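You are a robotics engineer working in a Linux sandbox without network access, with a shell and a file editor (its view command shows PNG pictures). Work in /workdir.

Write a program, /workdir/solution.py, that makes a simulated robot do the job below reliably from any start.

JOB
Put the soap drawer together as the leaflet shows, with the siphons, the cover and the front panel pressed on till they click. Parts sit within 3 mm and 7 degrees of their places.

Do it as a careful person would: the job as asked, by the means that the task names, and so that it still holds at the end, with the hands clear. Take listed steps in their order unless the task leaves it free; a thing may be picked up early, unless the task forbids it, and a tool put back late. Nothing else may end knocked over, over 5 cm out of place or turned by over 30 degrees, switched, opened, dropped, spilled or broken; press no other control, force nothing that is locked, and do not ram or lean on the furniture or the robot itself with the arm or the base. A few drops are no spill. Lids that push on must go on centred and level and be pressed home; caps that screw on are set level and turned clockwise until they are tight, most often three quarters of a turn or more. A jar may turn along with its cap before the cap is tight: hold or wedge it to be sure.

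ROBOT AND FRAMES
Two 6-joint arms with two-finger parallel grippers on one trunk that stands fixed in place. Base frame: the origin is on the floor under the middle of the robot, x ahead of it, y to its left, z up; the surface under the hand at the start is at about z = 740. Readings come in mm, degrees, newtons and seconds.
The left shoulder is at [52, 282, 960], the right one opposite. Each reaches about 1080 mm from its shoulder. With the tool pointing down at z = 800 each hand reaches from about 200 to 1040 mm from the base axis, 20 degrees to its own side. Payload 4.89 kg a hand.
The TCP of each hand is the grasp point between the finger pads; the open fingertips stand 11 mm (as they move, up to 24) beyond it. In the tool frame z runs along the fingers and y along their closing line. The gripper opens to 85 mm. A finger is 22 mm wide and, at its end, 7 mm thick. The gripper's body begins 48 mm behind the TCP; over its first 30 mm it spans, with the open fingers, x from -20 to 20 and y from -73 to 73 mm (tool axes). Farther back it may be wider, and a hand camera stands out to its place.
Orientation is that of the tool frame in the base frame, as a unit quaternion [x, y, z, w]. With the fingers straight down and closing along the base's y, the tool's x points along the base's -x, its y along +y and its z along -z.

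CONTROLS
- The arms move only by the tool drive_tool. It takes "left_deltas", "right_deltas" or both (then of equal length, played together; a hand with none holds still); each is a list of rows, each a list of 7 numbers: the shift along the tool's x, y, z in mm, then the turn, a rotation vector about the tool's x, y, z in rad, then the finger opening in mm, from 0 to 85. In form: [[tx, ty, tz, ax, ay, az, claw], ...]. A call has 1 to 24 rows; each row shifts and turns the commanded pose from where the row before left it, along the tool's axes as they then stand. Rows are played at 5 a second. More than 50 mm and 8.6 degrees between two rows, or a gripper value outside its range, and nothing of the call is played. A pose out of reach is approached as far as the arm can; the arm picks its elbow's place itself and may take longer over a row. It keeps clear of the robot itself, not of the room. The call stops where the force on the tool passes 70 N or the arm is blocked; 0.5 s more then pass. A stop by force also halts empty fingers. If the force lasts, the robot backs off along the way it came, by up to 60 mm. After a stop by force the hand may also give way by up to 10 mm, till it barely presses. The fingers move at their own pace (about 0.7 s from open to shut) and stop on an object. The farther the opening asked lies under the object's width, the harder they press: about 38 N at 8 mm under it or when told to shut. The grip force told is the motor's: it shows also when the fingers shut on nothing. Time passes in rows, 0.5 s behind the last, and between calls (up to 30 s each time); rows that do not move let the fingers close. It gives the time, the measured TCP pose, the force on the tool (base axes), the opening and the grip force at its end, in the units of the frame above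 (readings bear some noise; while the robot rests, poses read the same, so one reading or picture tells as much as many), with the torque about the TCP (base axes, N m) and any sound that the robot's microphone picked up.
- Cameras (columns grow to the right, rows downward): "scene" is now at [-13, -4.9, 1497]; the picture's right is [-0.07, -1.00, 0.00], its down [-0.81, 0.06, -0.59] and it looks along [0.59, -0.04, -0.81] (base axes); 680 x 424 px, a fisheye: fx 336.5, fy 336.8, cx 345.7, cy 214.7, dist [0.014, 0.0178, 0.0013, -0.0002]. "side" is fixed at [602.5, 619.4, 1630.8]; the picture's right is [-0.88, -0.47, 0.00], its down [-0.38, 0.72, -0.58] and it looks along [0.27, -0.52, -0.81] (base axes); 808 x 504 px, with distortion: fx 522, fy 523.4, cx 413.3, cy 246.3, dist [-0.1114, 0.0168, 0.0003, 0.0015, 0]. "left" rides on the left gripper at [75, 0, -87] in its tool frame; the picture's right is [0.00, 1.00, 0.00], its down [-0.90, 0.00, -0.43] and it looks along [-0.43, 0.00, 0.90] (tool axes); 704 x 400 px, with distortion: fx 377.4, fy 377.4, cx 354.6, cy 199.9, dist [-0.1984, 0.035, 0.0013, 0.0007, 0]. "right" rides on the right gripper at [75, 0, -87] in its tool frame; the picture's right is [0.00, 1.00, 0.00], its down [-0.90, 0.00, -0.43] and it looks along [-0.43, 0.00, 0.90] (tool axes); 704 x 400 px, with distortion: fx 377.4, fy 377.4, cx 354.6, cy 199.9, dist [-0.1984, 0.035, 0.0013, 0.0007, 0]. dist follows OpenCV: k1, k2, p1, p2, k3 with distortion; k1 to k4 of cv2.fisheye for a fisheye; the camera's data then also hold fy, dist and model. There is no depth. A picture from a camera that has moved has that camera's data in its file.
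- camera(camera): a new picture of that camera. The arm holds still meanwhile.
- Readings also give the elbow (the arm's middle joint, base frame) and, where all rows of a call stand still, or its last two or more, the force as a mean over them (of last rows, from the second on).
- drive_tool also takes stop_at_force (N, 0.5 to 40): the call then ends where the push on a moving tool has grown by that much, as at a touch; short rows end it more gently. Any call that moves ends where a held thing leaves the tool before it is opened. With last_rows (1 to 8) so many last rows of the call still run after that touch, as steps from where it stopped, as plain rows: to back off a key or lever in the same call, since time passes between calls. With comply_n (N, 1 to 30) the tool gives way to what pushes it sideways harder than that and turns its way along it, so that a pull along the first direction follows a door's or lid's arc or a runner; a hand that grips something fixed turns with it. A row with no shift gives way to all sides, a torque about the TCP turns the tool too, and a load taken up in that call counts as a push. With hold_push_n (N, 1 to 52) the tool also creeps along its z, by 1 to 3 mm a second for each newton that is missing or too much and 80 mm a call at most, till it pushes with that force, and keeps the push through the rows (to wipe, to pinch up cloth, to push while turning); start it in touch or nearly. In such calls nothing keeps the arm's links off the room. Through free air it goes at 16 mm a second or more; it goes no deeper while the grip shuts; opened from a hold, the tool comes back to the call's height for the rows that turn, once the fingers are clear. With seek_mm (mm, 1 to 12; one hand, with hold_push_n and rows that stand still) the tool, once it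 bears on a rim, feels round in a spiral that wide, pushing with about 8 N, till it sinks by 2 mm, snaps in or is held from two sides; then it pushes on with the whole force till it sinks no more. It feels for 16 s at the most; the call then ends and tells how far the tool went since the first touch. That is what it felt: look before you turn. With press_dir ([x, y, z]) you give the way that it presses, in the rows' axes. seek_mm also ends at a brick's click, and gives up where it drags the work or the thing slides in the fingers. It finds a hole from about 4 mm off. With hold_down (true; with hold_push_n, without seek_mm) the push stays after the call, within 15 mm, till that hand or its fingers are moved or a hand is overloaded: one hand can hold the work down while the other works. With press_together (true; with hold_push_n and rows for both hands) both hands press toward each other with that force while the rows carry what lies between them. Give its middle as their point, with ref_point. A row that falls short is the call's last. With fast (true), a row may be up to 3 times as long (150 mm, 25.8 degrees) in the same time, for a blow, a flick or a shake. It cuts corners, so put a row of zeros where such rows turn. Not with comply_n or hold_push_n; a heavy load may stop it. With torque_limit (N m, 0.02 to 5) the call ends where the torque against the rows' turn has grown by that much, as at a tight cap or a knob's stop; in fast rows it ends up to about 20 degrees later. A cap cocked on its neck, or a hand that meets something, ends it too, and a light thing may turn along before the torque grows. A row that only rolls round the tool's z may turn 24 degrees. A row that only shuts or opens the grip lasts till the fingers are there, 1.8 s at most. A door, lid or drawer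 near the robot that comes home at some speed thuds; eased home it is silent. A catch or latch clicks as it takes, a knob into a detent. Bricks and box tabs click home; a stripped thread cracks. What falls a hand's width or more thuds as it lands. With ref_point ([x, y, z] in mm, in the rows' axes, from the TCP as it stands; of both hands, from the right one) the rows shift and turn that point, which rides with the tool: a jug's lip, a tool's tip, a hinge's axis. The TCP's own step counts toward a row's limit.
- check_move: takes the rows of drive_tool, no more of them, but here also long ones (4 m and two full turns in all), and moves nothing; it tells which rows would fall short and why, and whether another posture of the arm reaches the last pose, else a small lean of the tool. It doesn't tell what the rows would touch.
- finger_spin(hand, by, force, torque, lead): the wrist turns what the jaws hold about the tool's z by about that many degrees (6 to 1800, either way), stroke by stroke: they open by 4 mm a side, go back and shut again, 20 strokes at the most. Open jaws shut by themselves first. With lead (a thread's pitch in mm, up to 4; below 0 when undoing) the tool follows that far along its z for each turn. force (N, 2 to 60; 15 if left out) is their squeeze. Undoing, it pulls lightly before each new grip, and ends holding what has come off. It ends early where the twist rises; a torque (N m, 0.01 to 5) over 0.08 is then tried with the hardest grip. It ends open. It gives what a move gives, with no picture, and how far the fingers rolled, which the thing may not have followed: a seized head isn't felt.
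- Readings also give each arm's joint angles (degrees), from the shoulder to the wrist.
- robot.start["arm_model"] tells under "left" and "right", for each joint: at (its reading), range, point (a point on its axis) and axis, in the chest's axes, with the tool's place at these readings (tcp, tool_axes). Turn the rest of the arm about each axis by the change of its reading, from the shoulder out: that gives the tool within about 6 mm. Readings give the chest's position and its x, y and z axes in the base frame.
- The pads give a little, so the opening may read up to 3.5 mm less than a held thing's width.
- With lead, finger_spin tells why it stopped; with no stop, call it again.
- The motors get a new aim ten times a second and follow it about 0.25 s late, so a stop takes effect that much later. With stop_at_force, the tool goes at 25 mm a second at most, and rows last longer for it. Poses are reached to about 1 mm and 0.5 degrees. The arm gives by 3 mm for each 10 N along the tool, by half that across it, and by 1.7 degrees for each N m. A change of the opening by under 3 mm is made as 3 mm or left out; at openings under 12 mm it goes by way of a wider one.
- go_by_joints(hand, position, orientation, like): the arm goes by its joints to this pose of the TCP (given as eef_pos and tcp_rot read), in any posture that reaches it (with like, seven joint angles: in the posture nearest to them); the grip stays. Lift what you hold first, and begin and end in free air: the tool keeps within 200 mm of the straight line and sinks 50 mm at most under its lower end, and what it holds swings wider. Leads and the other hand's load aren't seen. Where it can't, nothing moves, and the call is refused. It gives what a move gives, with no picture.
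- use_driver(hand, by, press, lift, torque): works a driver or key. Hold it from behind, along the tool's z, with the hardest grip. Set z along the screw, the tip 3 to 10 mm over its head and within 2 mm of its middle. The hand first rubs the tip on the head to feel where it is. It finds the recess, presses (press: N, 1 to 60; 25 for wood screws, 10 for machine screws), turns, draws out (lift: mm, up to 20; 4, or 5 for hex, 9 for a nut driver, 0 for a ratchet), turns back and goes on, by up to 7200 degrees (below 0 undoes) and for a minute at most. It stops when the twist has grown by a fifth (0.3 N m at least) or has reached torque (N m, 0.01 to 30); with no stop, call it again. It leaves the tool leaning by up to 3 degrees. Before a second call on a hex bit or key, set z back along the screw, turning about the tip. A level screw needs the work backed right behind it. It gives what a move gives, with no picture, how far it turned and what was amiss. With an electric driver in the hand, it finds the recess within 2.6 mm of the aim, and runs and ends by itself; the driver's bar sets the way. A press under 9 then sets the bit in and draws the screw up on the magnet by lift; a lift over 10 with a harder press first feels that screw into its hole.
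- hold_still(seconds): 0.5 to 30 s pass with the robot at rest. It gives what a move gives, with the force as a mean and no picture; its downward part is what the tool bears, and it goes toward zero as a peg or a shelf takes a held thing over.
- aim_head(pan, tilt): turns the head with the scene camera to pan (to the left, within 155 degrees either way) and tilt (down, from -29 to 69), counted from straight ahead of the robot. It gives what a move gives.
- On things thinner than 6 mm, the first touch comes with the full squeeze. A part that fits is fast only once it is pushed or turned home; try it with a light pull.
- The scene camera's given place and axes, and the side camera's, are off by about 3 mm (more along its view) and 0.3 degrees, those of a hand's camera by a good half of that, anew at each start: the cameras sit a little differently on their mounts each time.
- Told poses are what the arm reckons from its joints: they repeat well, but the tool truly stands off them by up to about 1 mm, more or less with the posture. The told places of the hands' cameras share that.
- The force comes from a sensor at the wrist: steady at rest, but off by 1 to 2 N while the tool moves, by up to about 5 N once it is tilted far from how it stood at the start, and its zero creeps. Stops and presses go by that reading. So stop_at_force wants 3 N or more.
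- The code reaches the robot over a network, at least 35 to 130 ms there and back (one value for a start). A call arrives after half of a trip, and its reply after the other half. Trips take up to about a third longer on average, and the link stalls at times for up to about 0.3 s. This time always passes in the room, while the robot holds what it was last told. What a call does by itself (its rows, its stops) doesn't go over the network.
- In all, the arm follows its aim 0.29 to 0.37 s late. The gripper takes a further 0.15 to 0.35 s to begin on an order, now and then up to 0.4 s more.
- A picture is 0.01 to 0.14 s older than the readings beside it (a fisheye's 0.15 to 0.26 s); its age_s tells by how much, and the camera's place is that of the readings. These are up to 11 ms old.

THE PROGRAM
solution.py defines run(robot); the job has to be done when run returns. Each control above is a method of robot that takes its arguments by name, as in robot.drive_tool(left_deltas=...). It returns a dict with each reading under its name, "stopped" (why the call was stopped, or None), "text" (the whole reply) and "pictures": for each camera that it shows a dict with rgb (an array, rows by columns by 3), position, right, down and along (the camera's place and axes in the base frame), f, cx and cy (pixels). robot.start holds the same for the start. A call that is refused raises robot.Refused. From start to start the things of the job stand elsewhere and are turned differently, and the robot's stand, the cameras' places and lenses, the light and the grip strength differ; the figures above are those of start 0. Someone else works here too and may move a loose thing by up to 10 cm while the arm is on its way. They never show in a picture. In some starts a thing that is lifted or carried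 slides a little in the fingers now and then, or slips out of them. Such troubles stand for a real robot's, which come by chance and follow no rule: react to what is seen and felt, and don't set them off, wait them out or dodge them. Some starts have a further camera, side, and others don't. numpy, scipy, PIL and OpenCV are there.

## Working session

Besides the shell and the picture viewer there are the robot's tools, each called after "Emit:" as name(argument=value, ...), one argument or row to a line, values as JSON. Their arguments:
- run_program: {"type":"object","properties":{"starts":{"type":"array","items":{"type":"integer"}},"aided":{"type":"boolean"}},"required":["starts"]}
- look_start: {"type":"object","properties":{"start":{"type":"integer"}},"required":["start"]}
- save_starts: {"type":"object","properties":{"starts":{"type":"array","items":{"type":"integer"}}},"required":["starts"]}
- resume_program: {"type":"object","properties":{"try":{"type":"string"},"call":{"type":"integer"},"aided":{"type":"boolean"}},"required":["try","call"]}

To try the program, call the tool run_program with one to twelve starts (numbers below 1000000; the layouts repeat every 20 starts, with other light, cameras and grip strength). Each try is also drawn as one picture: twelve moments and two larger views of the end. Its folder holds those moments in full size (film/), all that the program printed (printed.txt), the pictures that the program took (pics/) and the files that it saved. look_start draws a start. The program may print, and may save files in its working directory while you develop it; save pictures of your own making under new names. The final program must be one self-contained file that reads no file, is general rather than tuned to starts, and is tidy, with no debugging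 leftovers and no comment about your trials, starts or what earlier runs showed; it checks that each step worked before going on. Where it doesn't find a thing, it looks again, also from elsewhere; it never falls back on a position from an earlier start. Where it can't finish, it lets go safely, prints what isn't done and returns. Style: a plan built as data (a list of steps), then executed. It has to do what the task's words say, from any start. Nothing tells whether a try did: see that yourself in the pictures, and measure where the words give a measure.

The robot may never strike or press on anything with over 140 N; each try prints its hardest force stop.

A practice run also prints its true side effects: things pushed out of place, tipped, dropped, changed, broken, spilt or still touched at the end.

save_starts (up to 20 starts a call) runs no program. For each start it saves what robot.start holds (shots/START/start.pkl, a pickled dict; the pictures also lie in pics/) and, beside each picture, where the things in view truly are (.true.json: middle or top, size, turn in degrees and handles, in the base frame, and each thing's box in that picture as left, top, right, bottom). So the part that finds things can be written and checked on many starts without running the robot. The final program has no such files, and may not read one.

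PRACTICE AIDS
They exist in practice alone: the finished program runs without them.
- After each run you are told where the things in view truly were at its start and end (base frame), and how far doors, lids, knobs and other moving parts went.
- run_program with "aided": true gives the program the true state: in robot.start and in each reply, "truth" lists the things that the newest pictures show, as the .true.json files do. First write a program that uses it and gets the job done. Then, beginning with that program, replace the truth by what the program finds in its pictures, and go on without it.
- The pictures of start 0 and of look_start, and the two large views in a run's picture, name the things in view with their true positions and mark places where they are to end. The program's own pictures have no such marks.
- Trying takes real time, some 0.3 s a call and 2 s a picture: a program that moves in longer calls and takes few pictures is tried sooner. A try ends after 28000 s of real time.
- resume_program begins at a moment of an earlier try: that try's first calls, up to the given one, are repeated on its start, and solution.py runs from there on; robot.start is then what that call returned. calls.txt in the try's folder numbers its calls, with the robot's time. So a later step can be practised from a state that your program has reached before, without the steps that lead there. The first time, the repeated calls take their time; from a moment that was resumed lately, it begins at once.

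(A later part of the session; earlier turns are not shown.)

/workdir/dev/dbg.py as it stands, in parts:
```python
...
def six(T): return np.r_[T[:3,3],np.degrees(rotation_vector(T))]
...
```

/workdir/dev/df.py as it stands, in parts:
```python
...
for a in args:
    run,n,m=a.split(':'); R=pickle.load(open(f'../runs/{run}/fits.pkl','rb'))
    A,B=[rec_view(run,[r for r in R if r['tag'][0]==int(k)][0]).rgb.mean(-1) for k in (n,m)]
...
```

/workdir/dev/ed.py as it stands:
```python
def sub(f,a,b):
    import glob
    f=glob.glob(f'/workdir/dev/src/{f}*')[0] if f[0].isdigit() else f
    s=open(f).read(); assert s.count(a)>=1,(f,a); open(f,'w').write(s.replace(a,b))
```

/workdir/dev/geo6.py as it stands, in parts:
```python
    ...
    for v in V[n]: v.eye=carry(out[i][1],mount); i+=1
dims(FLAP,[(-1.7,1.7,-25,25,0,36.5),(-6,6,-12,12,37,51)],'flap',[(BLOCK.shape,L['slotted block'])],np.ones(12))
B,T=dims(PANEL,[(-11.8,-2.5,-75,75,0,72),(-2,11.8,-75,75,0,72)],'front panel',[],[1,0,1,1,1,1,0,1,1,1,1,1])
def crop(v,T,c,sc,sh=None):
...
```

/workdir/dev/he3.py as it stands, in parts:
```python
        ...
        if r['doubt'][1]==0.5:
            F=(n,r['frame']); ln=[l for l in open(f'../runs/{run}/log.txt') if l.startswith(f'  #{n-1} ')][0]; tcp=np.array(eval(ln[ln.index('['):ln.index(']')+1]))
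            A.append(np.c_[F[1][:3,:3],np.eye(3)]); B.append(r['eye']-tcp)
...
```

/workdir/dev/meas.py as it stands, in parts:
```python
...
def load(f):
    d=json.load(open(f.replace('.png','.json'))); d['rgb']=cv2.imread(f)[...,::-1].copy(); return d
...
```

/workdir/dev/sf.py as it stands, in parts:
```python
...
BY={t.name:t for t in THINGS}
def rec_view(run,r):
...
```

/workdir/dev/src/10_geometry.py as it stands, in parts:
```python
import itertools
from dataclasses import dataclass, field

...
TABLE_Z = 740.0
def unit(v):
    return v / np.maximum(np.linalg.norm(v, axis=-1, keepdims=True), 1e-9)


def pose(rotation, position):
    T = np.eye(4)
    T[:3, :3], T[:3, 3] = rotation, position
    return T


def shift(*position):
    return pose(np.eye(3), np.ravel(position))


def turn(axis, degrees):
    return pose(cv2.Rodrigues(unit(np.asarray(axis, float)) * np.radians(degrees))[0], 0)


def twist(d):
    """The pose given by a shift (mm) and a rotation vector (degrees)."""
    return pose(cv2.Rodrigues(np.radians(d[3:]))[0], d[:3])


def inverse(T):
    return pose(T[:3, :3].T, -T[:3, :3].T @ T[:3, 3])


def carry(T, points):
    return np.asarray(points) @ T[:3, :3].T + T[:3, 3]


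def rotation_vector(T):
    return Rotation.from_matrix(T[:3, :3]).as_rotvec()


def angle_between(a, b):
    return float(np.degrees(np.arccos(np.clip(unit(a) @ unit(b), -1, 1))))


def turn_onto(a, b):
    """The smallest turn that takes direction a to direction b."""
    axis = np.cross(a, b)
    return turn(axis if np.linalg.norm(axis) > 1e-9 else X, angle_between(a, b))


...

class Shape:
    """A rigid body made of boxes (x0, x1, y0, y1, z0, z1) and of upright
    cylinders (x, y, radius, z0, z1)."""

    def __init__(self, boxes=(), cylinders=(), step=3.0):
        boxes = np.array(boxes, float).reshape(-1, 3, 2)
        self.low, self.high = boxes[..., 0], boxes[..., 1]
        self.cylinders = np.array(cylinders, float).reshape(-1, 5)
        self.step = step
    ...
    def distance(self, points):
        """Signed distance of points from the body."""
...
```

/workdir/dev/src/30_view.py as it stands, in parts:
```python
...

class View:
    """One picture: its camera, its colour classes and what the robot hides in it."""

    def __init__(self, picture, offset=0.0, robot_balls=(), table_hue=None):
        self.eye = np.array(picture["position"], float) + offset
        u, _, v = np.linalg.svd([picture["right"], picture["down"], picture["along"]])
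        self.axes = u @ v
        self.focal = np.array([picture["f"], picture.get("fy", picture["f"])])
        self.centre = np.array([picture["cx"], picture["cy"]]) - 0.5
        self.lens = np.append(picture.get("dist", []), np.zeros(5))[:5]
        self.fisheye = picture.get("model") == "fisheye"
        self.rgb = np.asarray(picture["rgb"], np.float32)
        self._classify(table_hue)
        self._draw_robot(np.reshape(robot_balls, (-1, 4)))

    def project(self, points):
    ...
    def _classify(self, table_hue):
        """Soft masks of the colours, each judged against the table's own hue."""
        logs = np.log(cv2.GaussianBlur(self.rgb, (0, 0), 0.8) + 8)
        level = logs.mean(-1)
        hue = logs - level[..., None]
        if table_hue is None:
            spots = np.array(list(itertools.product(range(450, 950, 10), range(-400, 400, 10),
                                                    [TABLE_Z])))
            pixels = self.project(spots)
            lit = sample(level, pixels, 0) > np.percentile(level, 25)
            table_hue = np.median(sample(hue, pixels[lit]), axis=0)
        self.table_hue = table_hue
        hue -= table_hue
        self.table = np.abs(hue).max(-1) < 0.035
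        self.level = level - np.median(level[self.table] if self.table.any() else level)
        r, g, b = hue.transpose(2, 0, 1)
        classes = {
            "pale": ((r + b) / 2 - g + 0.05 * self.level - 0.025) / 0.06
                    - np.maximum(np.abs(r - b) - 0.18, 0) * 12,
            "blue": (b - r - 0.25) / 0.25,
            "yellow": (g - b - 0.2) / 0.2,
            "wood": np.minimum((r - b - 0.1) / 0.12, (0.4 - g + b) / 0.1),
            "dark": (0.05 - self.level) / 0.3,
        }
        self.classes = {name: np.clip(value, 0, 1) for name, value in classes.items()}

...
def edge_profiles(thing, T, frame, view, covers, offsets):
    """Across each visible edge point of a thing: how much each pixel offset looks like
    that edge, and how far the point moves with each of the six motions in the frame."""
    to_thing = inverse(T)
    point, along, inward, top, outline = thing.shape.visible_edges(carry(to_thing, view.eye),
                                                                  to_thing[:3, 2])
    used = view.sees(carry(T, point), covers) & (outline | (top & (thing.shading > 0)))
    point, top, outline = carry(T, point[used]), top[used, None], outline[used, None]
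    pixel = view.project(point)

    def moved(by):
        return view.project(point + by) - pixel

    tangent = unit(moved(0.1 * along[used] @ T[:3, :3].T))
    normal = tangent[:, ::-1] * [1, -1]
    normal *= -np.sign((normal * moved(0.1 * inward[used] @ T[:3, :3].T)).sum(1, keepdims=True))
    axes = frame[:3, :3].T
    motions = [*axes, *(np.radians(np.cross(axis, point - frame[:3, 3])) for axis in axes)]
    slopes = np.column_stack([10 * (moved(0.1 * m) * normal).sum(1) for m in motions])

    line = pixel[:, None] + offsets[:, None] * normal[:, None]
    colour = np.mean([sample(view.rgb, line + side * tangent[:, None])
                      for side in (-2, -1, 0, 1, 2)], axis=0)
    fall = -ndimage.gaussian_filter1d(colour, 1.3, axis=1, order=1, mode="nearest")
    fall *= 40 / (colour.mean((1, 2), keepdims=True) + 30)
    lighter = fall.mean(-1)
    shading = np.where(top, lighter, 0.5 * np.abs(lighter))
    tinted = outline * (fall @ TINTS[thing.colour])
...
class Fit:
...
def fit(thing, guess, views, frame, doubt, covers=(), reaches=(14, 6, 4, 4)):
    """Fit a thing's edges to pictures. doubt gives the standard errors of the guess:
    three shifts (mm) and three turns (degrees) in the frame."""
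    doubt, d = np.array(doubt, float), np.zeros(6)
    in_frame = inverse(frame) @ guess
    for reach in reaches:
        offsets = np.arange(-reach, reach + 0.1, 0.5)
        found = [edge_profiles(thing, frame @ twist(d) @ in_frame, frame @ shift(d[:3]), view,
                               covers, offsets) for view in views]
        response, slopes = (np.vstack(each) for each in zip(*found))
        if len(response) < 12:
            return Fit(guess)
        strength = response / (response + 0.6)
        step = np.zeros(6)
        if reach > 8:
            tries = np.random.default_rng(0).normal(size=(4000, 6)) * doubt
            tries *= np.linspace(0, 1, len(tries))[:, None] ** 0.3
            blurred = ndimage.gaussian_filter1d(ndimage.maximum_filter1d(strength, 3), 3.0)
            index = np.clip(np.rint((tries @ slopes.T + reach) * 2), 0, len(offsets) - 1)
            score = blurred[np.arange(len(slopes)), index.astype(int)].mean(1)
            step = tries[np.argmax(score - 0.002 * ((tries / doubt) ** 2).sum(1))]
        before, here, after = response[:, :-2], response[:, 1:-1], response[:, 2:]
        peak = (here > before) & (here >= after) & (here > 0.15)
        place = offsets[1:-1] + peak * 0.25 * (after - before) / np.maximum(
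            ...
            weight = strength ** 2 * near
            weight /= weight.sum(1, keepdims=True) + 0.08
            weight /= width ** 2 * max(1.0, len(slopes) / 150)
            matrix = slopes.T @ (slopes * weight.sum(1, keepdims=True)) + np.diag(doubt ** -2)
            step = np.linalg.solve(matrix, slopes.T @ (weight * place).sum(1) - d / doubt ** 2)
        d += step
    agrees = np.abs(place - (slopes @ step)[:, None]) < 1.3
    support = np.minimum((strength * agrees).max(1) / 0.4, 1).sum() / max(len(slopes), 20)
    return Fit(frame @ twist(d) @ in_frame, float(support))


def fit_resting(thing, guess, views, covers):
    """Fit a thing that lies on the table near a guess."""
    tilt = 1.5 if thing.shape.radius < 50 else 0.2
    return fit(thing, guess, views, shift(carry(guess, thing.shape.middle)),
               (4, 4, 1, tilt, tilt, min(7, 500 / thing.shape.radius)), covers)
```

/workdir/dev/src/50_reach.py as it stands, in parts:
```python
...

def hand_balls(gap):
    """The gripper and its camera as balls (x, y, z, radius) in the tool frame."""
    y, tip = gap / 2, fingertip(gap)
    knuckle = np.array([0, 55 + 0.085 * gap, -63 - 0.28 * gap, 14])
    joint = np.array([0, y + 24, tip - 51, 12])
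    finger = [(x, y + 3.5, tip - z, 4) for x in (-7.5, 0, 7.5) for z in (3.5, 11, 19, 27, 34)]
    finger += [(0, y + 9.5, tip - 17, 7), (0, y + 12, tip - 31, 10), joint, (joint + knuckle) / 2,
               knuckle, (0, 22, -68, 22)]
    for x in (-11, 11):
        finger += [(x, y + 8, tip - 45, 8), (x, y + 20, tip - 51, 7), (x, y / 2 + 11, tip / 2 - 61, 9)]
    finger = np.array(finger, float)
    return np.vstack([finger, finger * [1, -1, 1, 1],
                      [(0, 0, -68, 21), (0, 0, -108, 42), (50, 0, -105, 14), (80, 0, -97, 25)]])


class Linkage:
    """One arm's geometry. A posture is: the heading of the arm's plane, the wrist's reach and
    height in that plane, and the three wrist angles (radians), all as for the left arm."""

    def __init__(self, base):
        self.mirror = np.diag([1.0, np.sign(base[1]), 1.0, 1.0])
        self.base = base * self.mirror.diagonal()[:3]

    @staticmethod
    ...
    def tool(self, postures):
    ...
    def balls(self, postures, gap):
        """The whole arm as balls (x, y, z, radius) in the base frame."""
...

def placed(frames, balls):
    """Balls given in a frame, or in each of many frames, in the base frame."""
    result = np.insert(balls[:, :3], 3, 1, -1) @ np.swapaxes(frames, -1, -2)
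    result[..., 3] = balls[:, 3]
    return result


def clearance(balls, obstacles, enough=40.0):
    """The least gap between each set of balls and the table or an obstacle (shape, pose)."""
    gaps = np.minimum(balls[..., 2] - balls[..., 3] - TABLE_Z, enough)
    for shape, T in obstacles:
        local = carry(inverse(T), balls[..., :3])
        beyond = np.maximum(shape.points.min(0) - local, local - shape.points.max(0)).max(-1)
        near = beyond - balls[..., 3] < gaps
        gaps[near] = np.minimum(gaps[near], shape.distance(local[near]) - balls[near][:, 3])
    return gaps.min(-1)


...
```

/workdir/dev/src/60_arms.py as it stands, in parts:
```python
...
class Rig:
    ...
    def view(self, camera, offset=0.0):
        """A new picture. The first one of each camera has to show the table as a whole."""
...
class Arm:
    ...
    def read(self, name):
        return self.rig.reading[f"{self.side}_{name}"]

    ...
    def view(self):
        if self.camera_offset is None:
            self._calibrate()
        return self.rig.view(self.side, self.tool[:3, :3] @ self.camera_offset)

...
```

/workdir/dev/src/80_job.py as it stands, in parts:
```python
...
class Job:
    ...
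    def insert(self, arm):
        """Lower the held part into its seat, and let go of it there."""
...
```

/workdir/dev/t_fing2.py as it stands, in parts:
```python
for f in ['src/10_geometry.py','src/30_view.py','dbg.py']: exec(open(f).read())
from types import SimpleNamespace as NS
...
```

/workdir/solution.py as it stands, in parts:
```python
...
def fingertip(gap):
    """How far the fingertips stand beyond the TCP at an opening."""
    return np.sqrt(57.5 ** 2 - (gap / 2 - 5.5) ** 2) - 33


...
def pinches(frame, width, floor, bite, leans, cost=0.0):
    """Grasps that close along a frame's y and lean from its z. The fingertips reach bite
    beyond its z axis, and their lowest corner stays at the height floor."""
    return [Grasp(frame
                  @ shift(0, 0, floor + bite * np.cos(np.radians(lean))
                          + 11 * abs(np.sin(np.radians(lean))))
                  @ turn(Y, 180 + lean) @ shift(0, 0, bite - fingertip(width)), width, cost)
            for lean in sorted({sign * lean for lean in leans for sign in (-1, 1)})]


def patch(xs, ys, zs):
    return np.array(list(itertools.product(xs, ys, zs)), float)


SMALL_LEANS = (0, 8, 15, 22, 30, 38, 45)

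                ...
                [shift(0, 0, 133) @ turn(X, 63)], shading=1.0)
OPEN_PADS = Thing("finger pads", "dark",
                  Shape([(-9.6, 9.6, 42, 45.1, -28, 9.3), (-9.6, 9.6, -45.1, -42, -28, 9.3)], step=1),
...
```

```bash
cd /workdir/dev && cp -r src src_v1 && cat > src/20_models.py <<'E'
# ----------------------------------------------------------------------------
# The gripper and its grasps
# ----------------------------------------------------------------------------

UPRIGHT = np.eye(4)
HALF_TURNS = np.array([UPRIGHT, turn(Z, 180)])
ALL_ROUND = np.array([turn(Z, a) for a in range(0, 360, 15)])


@dataclass(eq=False)
class Grasp:
    pose: np.ndarray     # the tool in the thing's frame
    width: float
    cost: float
    spare: float = 12.0  # the fingers open this much wider than the thing


def fingertip(gap):
    """How far the fingertips stand beyond the TCP at an opening."""
    return np.sqrt(57.5 ** 2 - (gap / 2 - 5.5) ** 2) - 33


def hand_balls(gap):
    """The gripper and its camera as balls (x, y, z, radius) in the tool frame."""
    y, tip = gap / 2, fingertip(gap)
    knuckle = np.array([0, 55 + 0.085 * gap, -63 - 0.28 * gap, 14])
    joint = np.array([0, y + 24, tip - 51, 12])
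    finger = [(x, y + 3.5, tip - z, 4) for x in (-7.5, 0, 7.5) for z in (3.5, 11, 19, 27, 34)]
    finger += [(0, y + 9.5, tip - 17, 7), (0, y + 12, tip - 31, 10), joint, (joint + knuckle) / 2,
               knuckle, (0, 22, -68, 22)]
    for x in (-11, 11):
        finger += [(x, y + 8, tip - 45, 8), (x, y + 20, tip - 51, 7),
                   (x, y / 2 + 11, tip / 2 - 61, 9)]
    finger = np.array(finger, float)
    return np.vstack([finger, finger * [1, -1, 1, 1],
                      [(0, 0, -68, 21), (0, 0, -108, 42), (50, 0, -105, 14), (80, 0, -97, 25)]])


def either_way(*leans):
    return sorted({sign * lean for lean in leans for sign in (-1, 1)})


SMALL_LEANS = either_way(0, 8, 15, 22, 30, 38, 45)


def pinches(frame, width, floor, bite, leans, cost=0.0):
    """Grasps that close along a frame's y and lean from its z. The fingertips reach bite
    beyond its z axis, and their lowest corner stays at the height floor."""
    return [Grasp(frame
                  @ shift(0, 0, floor + bite * np.cos(np.radians(lean))
                          + 11 * abs(np.sin(np.radians(lean))))
                  @ turn(Y, 180 + lean) @ shift(0, 0, bite - fingertip(width)), width, cost)
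            for lean in leans]


@functools.cache
def makeshift_grasps(thing):
    """Pinches from all sides on each span of a thing, for when it lies awkwardly."""
    grasps = []
    for (middle, axis, width), angle, aside, bite in itertools.product(
            thing.spans, range(0, 360, 15), (-6, 0, 6), (-2, 3, 8)):
        tip = fingertip(width)
        T = shift(middle) @ turn_onto(Y, axis) @ turn(Y, angle) @ shift(aside, 0, bite - tip)
        pads = patch(range(-9, 10, 2), (1 - width / 2, width / 2 - 1), tip - np.arange(1, 20, 2))
        area = 4 * np.all(thing.shape.distance(carry(T, pads)).reshape(10, 2, 10) < 0, axis=1).sum()
        hand = placed(T, hand_balls(width + 2))
        if area >= 20 and np.all(thing.shape.distance(hand[:, :3]) > hand[:, 3] - 0.6):
            grasps += [Grasp(T @ flip, width, 3 + 200 / area + abs(aside) / 6, 7.0)
                       for flip in HALF_TURNS]
    return grasps


# ----------------------------------------------------------------------------
# The things of the job
# ----------------------------------------------------------------------------

TINTS = {"pale": (1, -2, 1), "blue": (-1, 0, 1), "yellow": (0.7, 0.3, -1),
         "wood": (1, -0.7, -0.3), "dark": (0, -1, 0)}


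@dataclass(eq=False)
class Seat:
    pose: np.ndarray     # the part's place in the drawer
    entry: float         # the part is clear of the drawer this far above it
    play: tuple          # by how much it may be off in x and y as it enters
    clicks: bool = True
    glide: float = 0.0   # from this height it finds its way down by itself


@dataclass(eq=False)
class Thing:
    name: str
    colour: str
    shape: Shape
    rests: list           # the ways it can lie, each a pose on a table top at the origin
    twins: np.ndarray = field(default_factory=lambda: UPRIGHT[None])  # its symmetries
    shading: float = 0.0  # weight of light and shade, beside colour, in finding its edges
    marks: tuple = ()     # (points, colour, weight): patches that tell its sides apart
    grasps: tuple = ()
    spans: tuple = ()     # (middle, axis, width): where it has opposite faces
    safe_rests: int = 1   # so many of the first rests are fit to set it down in
    seat: Seat = None


def resting(shape, rotation, height=0.0):
    points = carry(rotation, shape.points)
    return shift(*-carry(rotation, shape.middle)[:2], height - points[:, 2].min()) @ rotation


def make_drawer():
    walls = [(-110, 110, -56, 56, 0, 3.5), (-110, 110, -56, -53.5, 0, 55),
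             (-110, 110, 53.5, 56, 0, 55), (-110, 110, -1.25, 1.25, 0, 55),
             (-110, -107.5, -56, 56, 0, 55), (107.5, 110, -56, 56, 0, 55),
             (-11.25, -8.75, 0, 56, 0, 55), (48.75, 51.25, 0, 56, 0, 35)]
    ribs = [(x, x + 3.5, y, y + 5, 0, 46) for x in (-36, -27.5) for y in (-53.5, -6.25)]
    rail = [(110, 114, -12, 12, 0, 45), (114, 118, -22, 22, 0, 45), (115, 117, -19, 19, 45, 52)]
    shape = Shape(walls + ribs + rail, [(20, 27.4, 6, 0, 35), (79.5, 27.4, 4.5, 0, 35)])
    return Thing("drawer", "pale", shape, [UPRIGHT], shading=1.0,
                 grasps=[grasp for x in (-60, 15, 70) for flip in HALF_TURNS
                         for grasp in pinches(shift(x, 0, 0) @ flip, 2.5, 38, 14, SMALL_LEANS,
                                              abs(x) / 60)])


def make_flap():
    shape = Shape([(-2, 2, -25, 25, 0, 36.2), (-5.8, 5.8, -11.7, 11.7, 36.2, 49.8)], step=1.5)
    rests = [resting(shape, turn(Y, 84)), resting(shape, UPRIGHT, 6), resting(shape, UPRIGHT),
             resting(shape, turn(Y, 180))]
    lying = pinches(inverse(rests[0]) @ shift(24, 0, 0), 24, 1.8, 15, (0, 38, 45), 2.0)
    return Thing("flap", "blue", shape, rests, HALF_TURNS, shading=0.2,
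                 grasps=pinches(turn(Z, 90), 12, 33, 12, SMALL_LEANS)
                 + [replace(grasp, pose=grasp.pose @ flip) for grasp in lying for flip in HALF_TURNS],
                 spans=[((0, 0, 43), X, 12), ((0, 0, 43), Y, 24), ((0, 0, 28), Y, 50),
                        ((0, 0, 10), Y, 50), ((0, 0, 25), Z, 50), ((0, 0, 8), X, 4),
                        ((0, 17, 8), X, 4), ((0, 19, 27), X, 4)],
                 seat=Seat(shift(-30, -27.4, 3.5), 51.5, (3, 1), clicks=False, glide=14))


def make_siphon(colour, radius, post_x):
    shape = Shape(cylinders=[(0, 0, radius, 0, 27), (0, 0, 16, 27, 30), (0, 0, 7, 30, 46)],
                  step=1.5)
    lying = 90 - np.degrees(np.arctan2(16 - radius, 27))
    rests = [resting(shape, turn(Y, a)) for a in (0, lying, 119, 180)]
    return Thing(colour + " siphon", colour, shape, rests, ALL_ROUND,
                 grasps=pinches(UPRIGHT, 14, 31.5, 9, either_way(*SMALL_LEANS, 52, 60, 68, 76, 90))
                 + pinches(turn(Y, 180), 2 * radius, -25, 6, either_way(45, 60, 75, 90), 0.5),
                 spans=[((0, 0, 41), Y, 14), ((0, 0, 28.5), Y, 32), ((0, 0, 8), Y, 2 * radius),
                        ((0, 0, 23), Z, 46)],
                 safe_rests=2, seat=Seat(shift(post_x, 27.4, 7), 48, (1.6, 1.6)))


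def make_cover():
    shape = Shape([(-60.5, 60.5, 16, 28.5, 6, 9), (-60.5, 60.5, -28.5, -16, 6, 9),
                   (-60.5, -47, -16, 16, 6, 9), (47, 60.5, -16, 16, 6, 9),
                   (-16, 16, -16, 16, 6, 9), (-7, 7, -15, 15, 9, 23),
                   (-56, 56, 22.5, 25, 0, 6), (-56, 56, -25, -22.5, 0, 6)], step=2)
    return Thing("cover", "pale", shape, [UPRIGHT, resting(shape, turn(Y, 180))], HALF_TURNS,
                 shading=0.3,
                 grasps=pinches(turn(Z, 90), 14, 10.5, 10, SMALL_LEANS)
                 + pinches(UPRIGHT, 30, 10.5, 10, SMALL_LEANS, 1.0),
                 spans=[((0, 0, 17), X, 14), ((0, 0, 17), Y, 30), ((0, 0, 7.5), Y, 57),
                        ((45, 0, 7.5), Y, 57), ((54, 0, 7.5), Z, 3), ((25, 22, 4.5), Z, 9)],
                 seat=Seat(shift(49.4, 27.4, 49.3), 6, (1.6, 1.6)))


def make_panel():
    shape = Shape([(-11.8, 11.8, -75, 75, 0, 72)], step=2.5)
    rests = [resting(shape, r) for r in (UPRIGHT, turn(X, 90), turn(X, -90), turn(Y, -90),
                                         turn(Y, 90), turn(X, 180))]
    grasps, wide_leans = [], either_way(0, 20, 35, 45, 55)
    for flip in turn(Z, 90) @ HALF_TURNS:
        grasps += pinches(shift(0, -14, 0) @ flip, 23.6, 57.5, 9, either_way(0, 8, 15, 22, 30))
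        grasps += pinches(flip, 23.6, 40, 16, wide_leans)
        for flat, along in itertools.product(rests[3:5], (-30, 0, 30)):
            grasps += pinches(inverse(flat) @ flip @ shift(along, 0, 0), 72, 3, 8, wide_leans,
                              abs(along) / 100)
    across = range(-44, 45, 4)
    marks = [(patch([12.2], across, (15, 20, 25)), "dark", 1.0),
             (patch([12.2], across, (42, 65)), "dark", -0.6),
             (patch([-12.2], (-44, -36, -28, 28, 36, 44), (20, 52)), "dark", -0.4)]
    spans = [((0, y, z), X, 23.6) for y in (-62, -30, 30, 62) for z in (12, 60)]
    return Thing("front panel", "pale", shape, rests, shading=1.0, marks=marks, grasps=grasps,
                 spans=spans + [((0, y, 36), Z, 72) for y in (-60, -30, 30, 60)], safe_rests=5,
                 seat=Seat(shift(122.9, 0, 0), 57, (1, 3)))


DRAWER, FLAP, COVER, PANEL = make_drawer(), make_flap(), make_cover(), make_panel()
BLUE_SIPHON, YELLOW_SIPHON = make_siphon("blue", 10.2, 20), make_siphon("yellow", 8.8, 79.5)
BLOCK = Thing("slotted block", "wood",
              Shape([(-30, -3, -35, 35, 0, 18), (3, 30, -35, 35, 0, 18), (-3, 3, -35, 35, 0, 6)]),
              [UPRIGHT], HALF_TURNS)
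LEAFLET = Thing("leaflet", "pale", Shape([(-210, 210, -148, 148, -3, 0)], step=8),
                [shift(0, 0, 133) @ turn(X, 63)], shading=1.0)
OPEN_PADS = Thing("finger pads", "dark", Shape([(-9.6, 9.6, 42, 45.1, -28, 9.3),
                                                (-9.6, 9.6, -45.1, -42, -28, 9.3)], step=1), [])
THINGS = (LEAFLET, DRAWER, PANEL, COVER, BLOCK, FLAP, BLUE_SIPHON, YELLOW_SIPHON)
E
python3 - <<'E'
from ed import sub
sub('10','import itertools\nfrom dataclasses import dataclass, field','import functools\nimport itertools\nfrom dataclasses import dataclass, field, replace')
sub('10','''def rotation_vector(T):''','''def placed(frames, balls):
    """Balls (x, y, z, radius) given in a frame, or in each of many frames, in the base frame."""
    result = np.insert(balls[:, :3], 3, 1, -1) @ np.swapaxes(frames, -1, -2)
    result[..., 3] = balls[:, 3]
    return result


def rotation_vector(T):''')
sub('10','''def inverse(T):''','''def untwist(T):
    return np.append(T[:3, 3], np.degrees(rotation_vector(T)))


def inverse(T):''')
sub('10','''class Shape:''','''def patch(xs, ys, zs):
    return np.array(list(itertools.product(xs, ys, zs)), float)


class Shape:''')
s=open('src/50_reach.py').read()
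s=s[:s.index('def hand_balls')]+s[s.index('class Linkage'):s.index('def placed')]+s[s.index('def clearance'):]
open('src/50_reach.py','w').write(s)
sub('30','''    def __init__(self, picture, offset=0.0, robot_balls=(), table_hue=None):
        self.eye = np.array(picture["position"], float) + offset
        u, _, v = np.linalg.svd([picture["right"], picture["down"], picture["along"]])
        self.axes = u @ v
''','''    def __init__(self, picture, camera=None, robot_balls=(), table_hue=None):
        camera = told_camera(picture) if camera is None else camera
        self.eye, self.axes = camera[:3, 3], camera[:3, :3].T
''')
sub('30','''class View:''','''def told_camera(picture):
    u, _, v = np.linalg.svd([picture["right"], picture["down"], picture["along"]])
    return pose((u @ v).T, picture["position"])


class View:''')
sub('30','''            spots = np.array(list(itertools.product(range(450, 950, 10), range(-400, 400, 10),
                                                    [TABLE_Z])))
            pixels = self.project(spots)
''','''            pixels = self.project(patch(range(450, 950, 10), range(-400, 400, 10), [TABLE_Z]))
''')
sub('30','''    slopes = np.column_stack([10 * (moved(0.1 * m) * normal).sum(1) for m in motions])
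''','''    slopes = np.column_stack([*(10 * (moved(0.1 * m) * normal).sum(1) for m in motions),
                              np.ones(len(point))])
''')
sub('30','''that edge, and how far the point moves with each of the six motions in the frame."""''','''that edge, and how far the point moves with each of the six motions in the frame and
    with the swelling that blur gives to an outline."""''')
sub('30','doubt, d = np.array(doubt, float), np.zeros(6)','doubt, d = np.append(doubt, 0.4), np.zeros(7)')
sub('30','frame @ twist(d) @ in_frame, frame @ shift(d[:3]), view,\n                               covers, offsets)','frame @ twist(d[:6]) @ in_frame, frame @ shift(d[:3]), view,\n                               covers, offsets)')
sub('30','step = np.zeros(6)','step = np.zeros(7)')
sub('30','size=(4000, 6)','size=(4000, 7)')
sub('30','return Fit(frame @ twist(d) @ in_frame,','return Fit(frame @ twist(d[:6]) @ in_frame,')
s=open('src/30_view.py').read()
s=s[:s.index('def fit_resting')]+'''def fit_resting(thing, guess, views, covers, point=None):
    """Fit a thing that keeps the height and tilt of a guess. The result is truest at a given
    point of the thing, which is put where its line of sight meets that height."""
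    point = thing.shape.middle if point is None else point
    before, tilt = carry(guess, point), 0.6 if thing.shape.radius < 50 else 0.2
    result = fit(thing, guess, views, shift(carry(guess, thing.shape.middle)),
                 (4, 4, 1, tilt, tilt, min(7, 500 / thing.shape.radius)), covers)
    after = carry(result.pose, point)
    sight = after - np.mean([view.eye for view in views], axis=0)
    after += sight * (before - after)[2] / sight[2]
    yaw = untwist(result.pose @ inverse(guess))[5]
    return Fit(shift(after) @ turn(Z, yaw) @ shift(-before) @ guess, result.support)


def fit_held(thing, guess, view, pads):
    """Fit a thing between the finger pads, where it may have sunk or swung under its weight."""
    frame = pads @ turn(Y, np.degrees(np.arctan2(-pads[2, 0], -pads[2, 2])))
    lever = abs(carry(inverse(frame) @ guess, thing.shape.middle)[0])
    slid = fit(thing, guess, [view], frame, (0.1, 0.5, 3, 0.3, 0.1 + lever / 8, 0.5),
               reaches=(20, 10, 4, 4))
    knocked = fit(thing, guess, [view], frame, (3, 0.5, 4, 0.3, 8, 0.5), reaches=(40, 20, 10, 4, 4))
    return knocked if knocked.support > slid.support + 0.1 else slid
'''
open('src/30_view.py','w').write(s)
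E
sed -i 's/v=View(loadpic(f),0.0,r\[.balls.\],r\[.hue.\]); v.eye=r\[.eye.\]; return v/v=View(loadpic(f),None,r["balls"],r["hue"]); v.eye=r["eye"]; v.axes=r.get("axes",v.axes); return v/' sf.py
cat > t_held.py <<'E'
import sys,time; sys.argv,runs=sys.argv[:1],sys.argv[1:]
__name__='x'; exec(open('sf.py').read())
np.set_printoptions(precision=1)
def tcp_at(run,n):
    ln=[l for l in open(f'../runs/{run}/log.txt') if l.startswith(f'  #{n-1} ')][0]; return np.array(eval(ln[ln.index('['):ln.index(']')+1]))
for run in runs:
    R=pickle.load(open(f'../runs/{run}/fits.pkl','rb')); out=[]; N=None; last=0
    for i,r in enumerate(R):
        th=BY[r['thing']]
        if r['doubt'][1]!=0.5:
            if th is not DRAWER: N=None
            continue
        if r['tag'][0]==last: continue
        last=r['tag'][0]; v=rec_view(run,r); tool=pose(r['frame'][:3,:3],tcp_at(run,last))
        if N is None:
            mount=inverse(tool)@pose(v.axes.T,v.eye); p=R[i-1]; v0=rec_view(run,p); t0=pose(v0.axes.T,v0.eye)@inverse(mount)
            rest=min(th.rests,key=lambda q:angle_between(q[2,:3],p['pose'][2,:3]) if th.twins is not ALL_ROUND else abs(q[2,2]-p['pose'][2,2])); up=rest[2,:3]
            if th.twins is ALL_ROUND: up=np.r_[unit(p['pose'][2,:2])*np.hypot(*up[:2]),up[2]]
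            m=carry(p['pose'],th.shape.middle); g=shift(*m[:2],740+carry(rest,th.shape.middle)[2])@turn_onto(p['pose'][:3,:3]@up,Z)@shift(-m)@p['pose']
            q=fit_resting(th,g,[v0],[(BY[n].shape,T) for n,T in p['covers'] if n],carry(inverse(g)@t0,15*Z)); N=inverse(t0)@q.pose; out.append(f'|{th.name[:4]} u{q.support:.2f}'); k=0
        k+=1
        if k>3: continue
        C=tool@mount; v.eye,v.axes=C[:3,3],C[:3,:3].T
        q=fit_held(th,tool@N,v,r['frame']); d=six(inverse(r['frame'])@q.pose@inverse(tool@N)@r['frame']); N=inverse(tool)@q.pose
        out.append(f'{last}:{d[0]:.1f},{d[2]:.1f},{d[4]:.1f}°{q.support*100:.0f}')
    print(run[-2:],*out)
E
python3 t_held.py 009_start40 009_start46 009_start49 009_start50 009_start47 008_start0
```

```text
40 |flap u0.95 25:-2.3,3.7,-0.5°96 27:-0.1,-0.6,-0.0°87 29:0.0,-0.3,0.0°90
46 |flap u0.79 25:-0.0,-0.2,-0.3°83 27:-1.1,2.0,-1.3°91 29:-0.0,0.1,0.0°88 |blue u1.00 53:-0.1,-0.0,-1.5°95 |blue u1.00 80:-0.2,-0.2,-0.6°82 83:0.3,-0.2,0.2°84 |blue u1.00 100:-0.1,0.2,-0.2°100 102:-0.1,2.4,-0.0°95 104:-0.1,0.1,0.0°95 |yell u0.93 140:-0.1,0.7,1.2°88 143:-0.2,-0.1,-1.0°97
49 |flap u0.81 26:0.0,-1.0,-0.2°78 28:-0.0,0.4,-0.3°88 30:-0.0,0.1,-0.2°89 |blue u1.00 44:-0.0,0.2,0.0°100 46:-0.0,0.2,0.1°100 |yell u0.97 63:-0.9,1.4,1.1°82 66:-0.1,0.0,-0.1°98 |yell u1.00 83:-0.0,0.2,-0.0°100 85:-0.0,0.0,0.1°100 |cove u0.78 102:1.9,-2.5,-0.4°75 104:-0.0,0.2,0.0°59 |fron u0.85 121:0.0,-0.1,1.0°74 123:0.0,-0.7,-0.8°96 127:0.0,-0.1,0.1°94
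50 |flap u0.92 25:-0.0,-0.1,-0.3°83 27:-0.1,4.7,0.1°81 29:-0.0,0.1,-0.0°80 |blue u0.95 55:-0.3,0.4,1.3°96 57:-0.0,-0.0,-0.0°97 |blue u0.97 72:0.0,0.2,0.1°92 74:-0.0,-0.1,0.1°91 76:-0.0,-0.1,0.1°91 |yell u0.98 94:-0.5,0.8,0.9°95 96:-0.0,-0.0,0.0°94 |yell u0.97 111:0.0,0.1,0.0°89 113:0.0,-0.3,0.2°94 |cove u0.89 133:0.4,-0.2,0.1°86 135:0.0,-0.1,0.1°81 |fron u0.88 154:-1.3,-1.4,0.0°79 157:-0.1,0.1,0.1°83 |fron u0.96 175:-0.6,1.2,-0.3°95 178:1.2,1.5,-2.4°86 |fron u0.96 192:-0.4,0.4,-0.1°84 195:-0.3,3.8,2.7°93 197:-0.2,0.3,0.1°93
47 |flap u0.93 25:-1.7,2.4,-1.1°94 27:0.0,-0.5,-0.0°85 |blue u1.00 44:-0.1,0.1,-0.0°100 46:-0.1,0.2,0.0°100 |yell u0.95 64:-1.1,1.7,0.9°93 66:0.0,0.1,-0.4°92 |yell u0.98 81:-0.1,0.6,-0.2°95 83:-2.0,3.0,0.5°95 |cove u0.81 122:0.1,-0.3,-0.0°90 124:0.1,0.1,0.0°78 |fron u0.99 140:-0.0,0.8,-0.4°73 143:-0.0,0.6,-0.6°92 145:-0.0,-0.5,0.4°92
t0 |flap u0.92 25:0.0,0.3,-0.0°87 27:-0.2,-0.6,-0.1°77 31:-0.1,-0.3,-0.2°77 |blue u0.96 89:-0.0,-0.6,1.2°96 92:-0.3,-0.1,-0.5°97 |blue u0.91 107:-0.0,0.3,0.1°95 109:-0.0,0.0,0.1°98 |yell u0.92 127:0.1,0.2,-0.2°100 |yell u0.91 153:-0.4,-0.6,3.7°95 156:-0.3,-0.6,1.9°90 |yell u0.87 183:-1.0,-1.8,5.3°90
```

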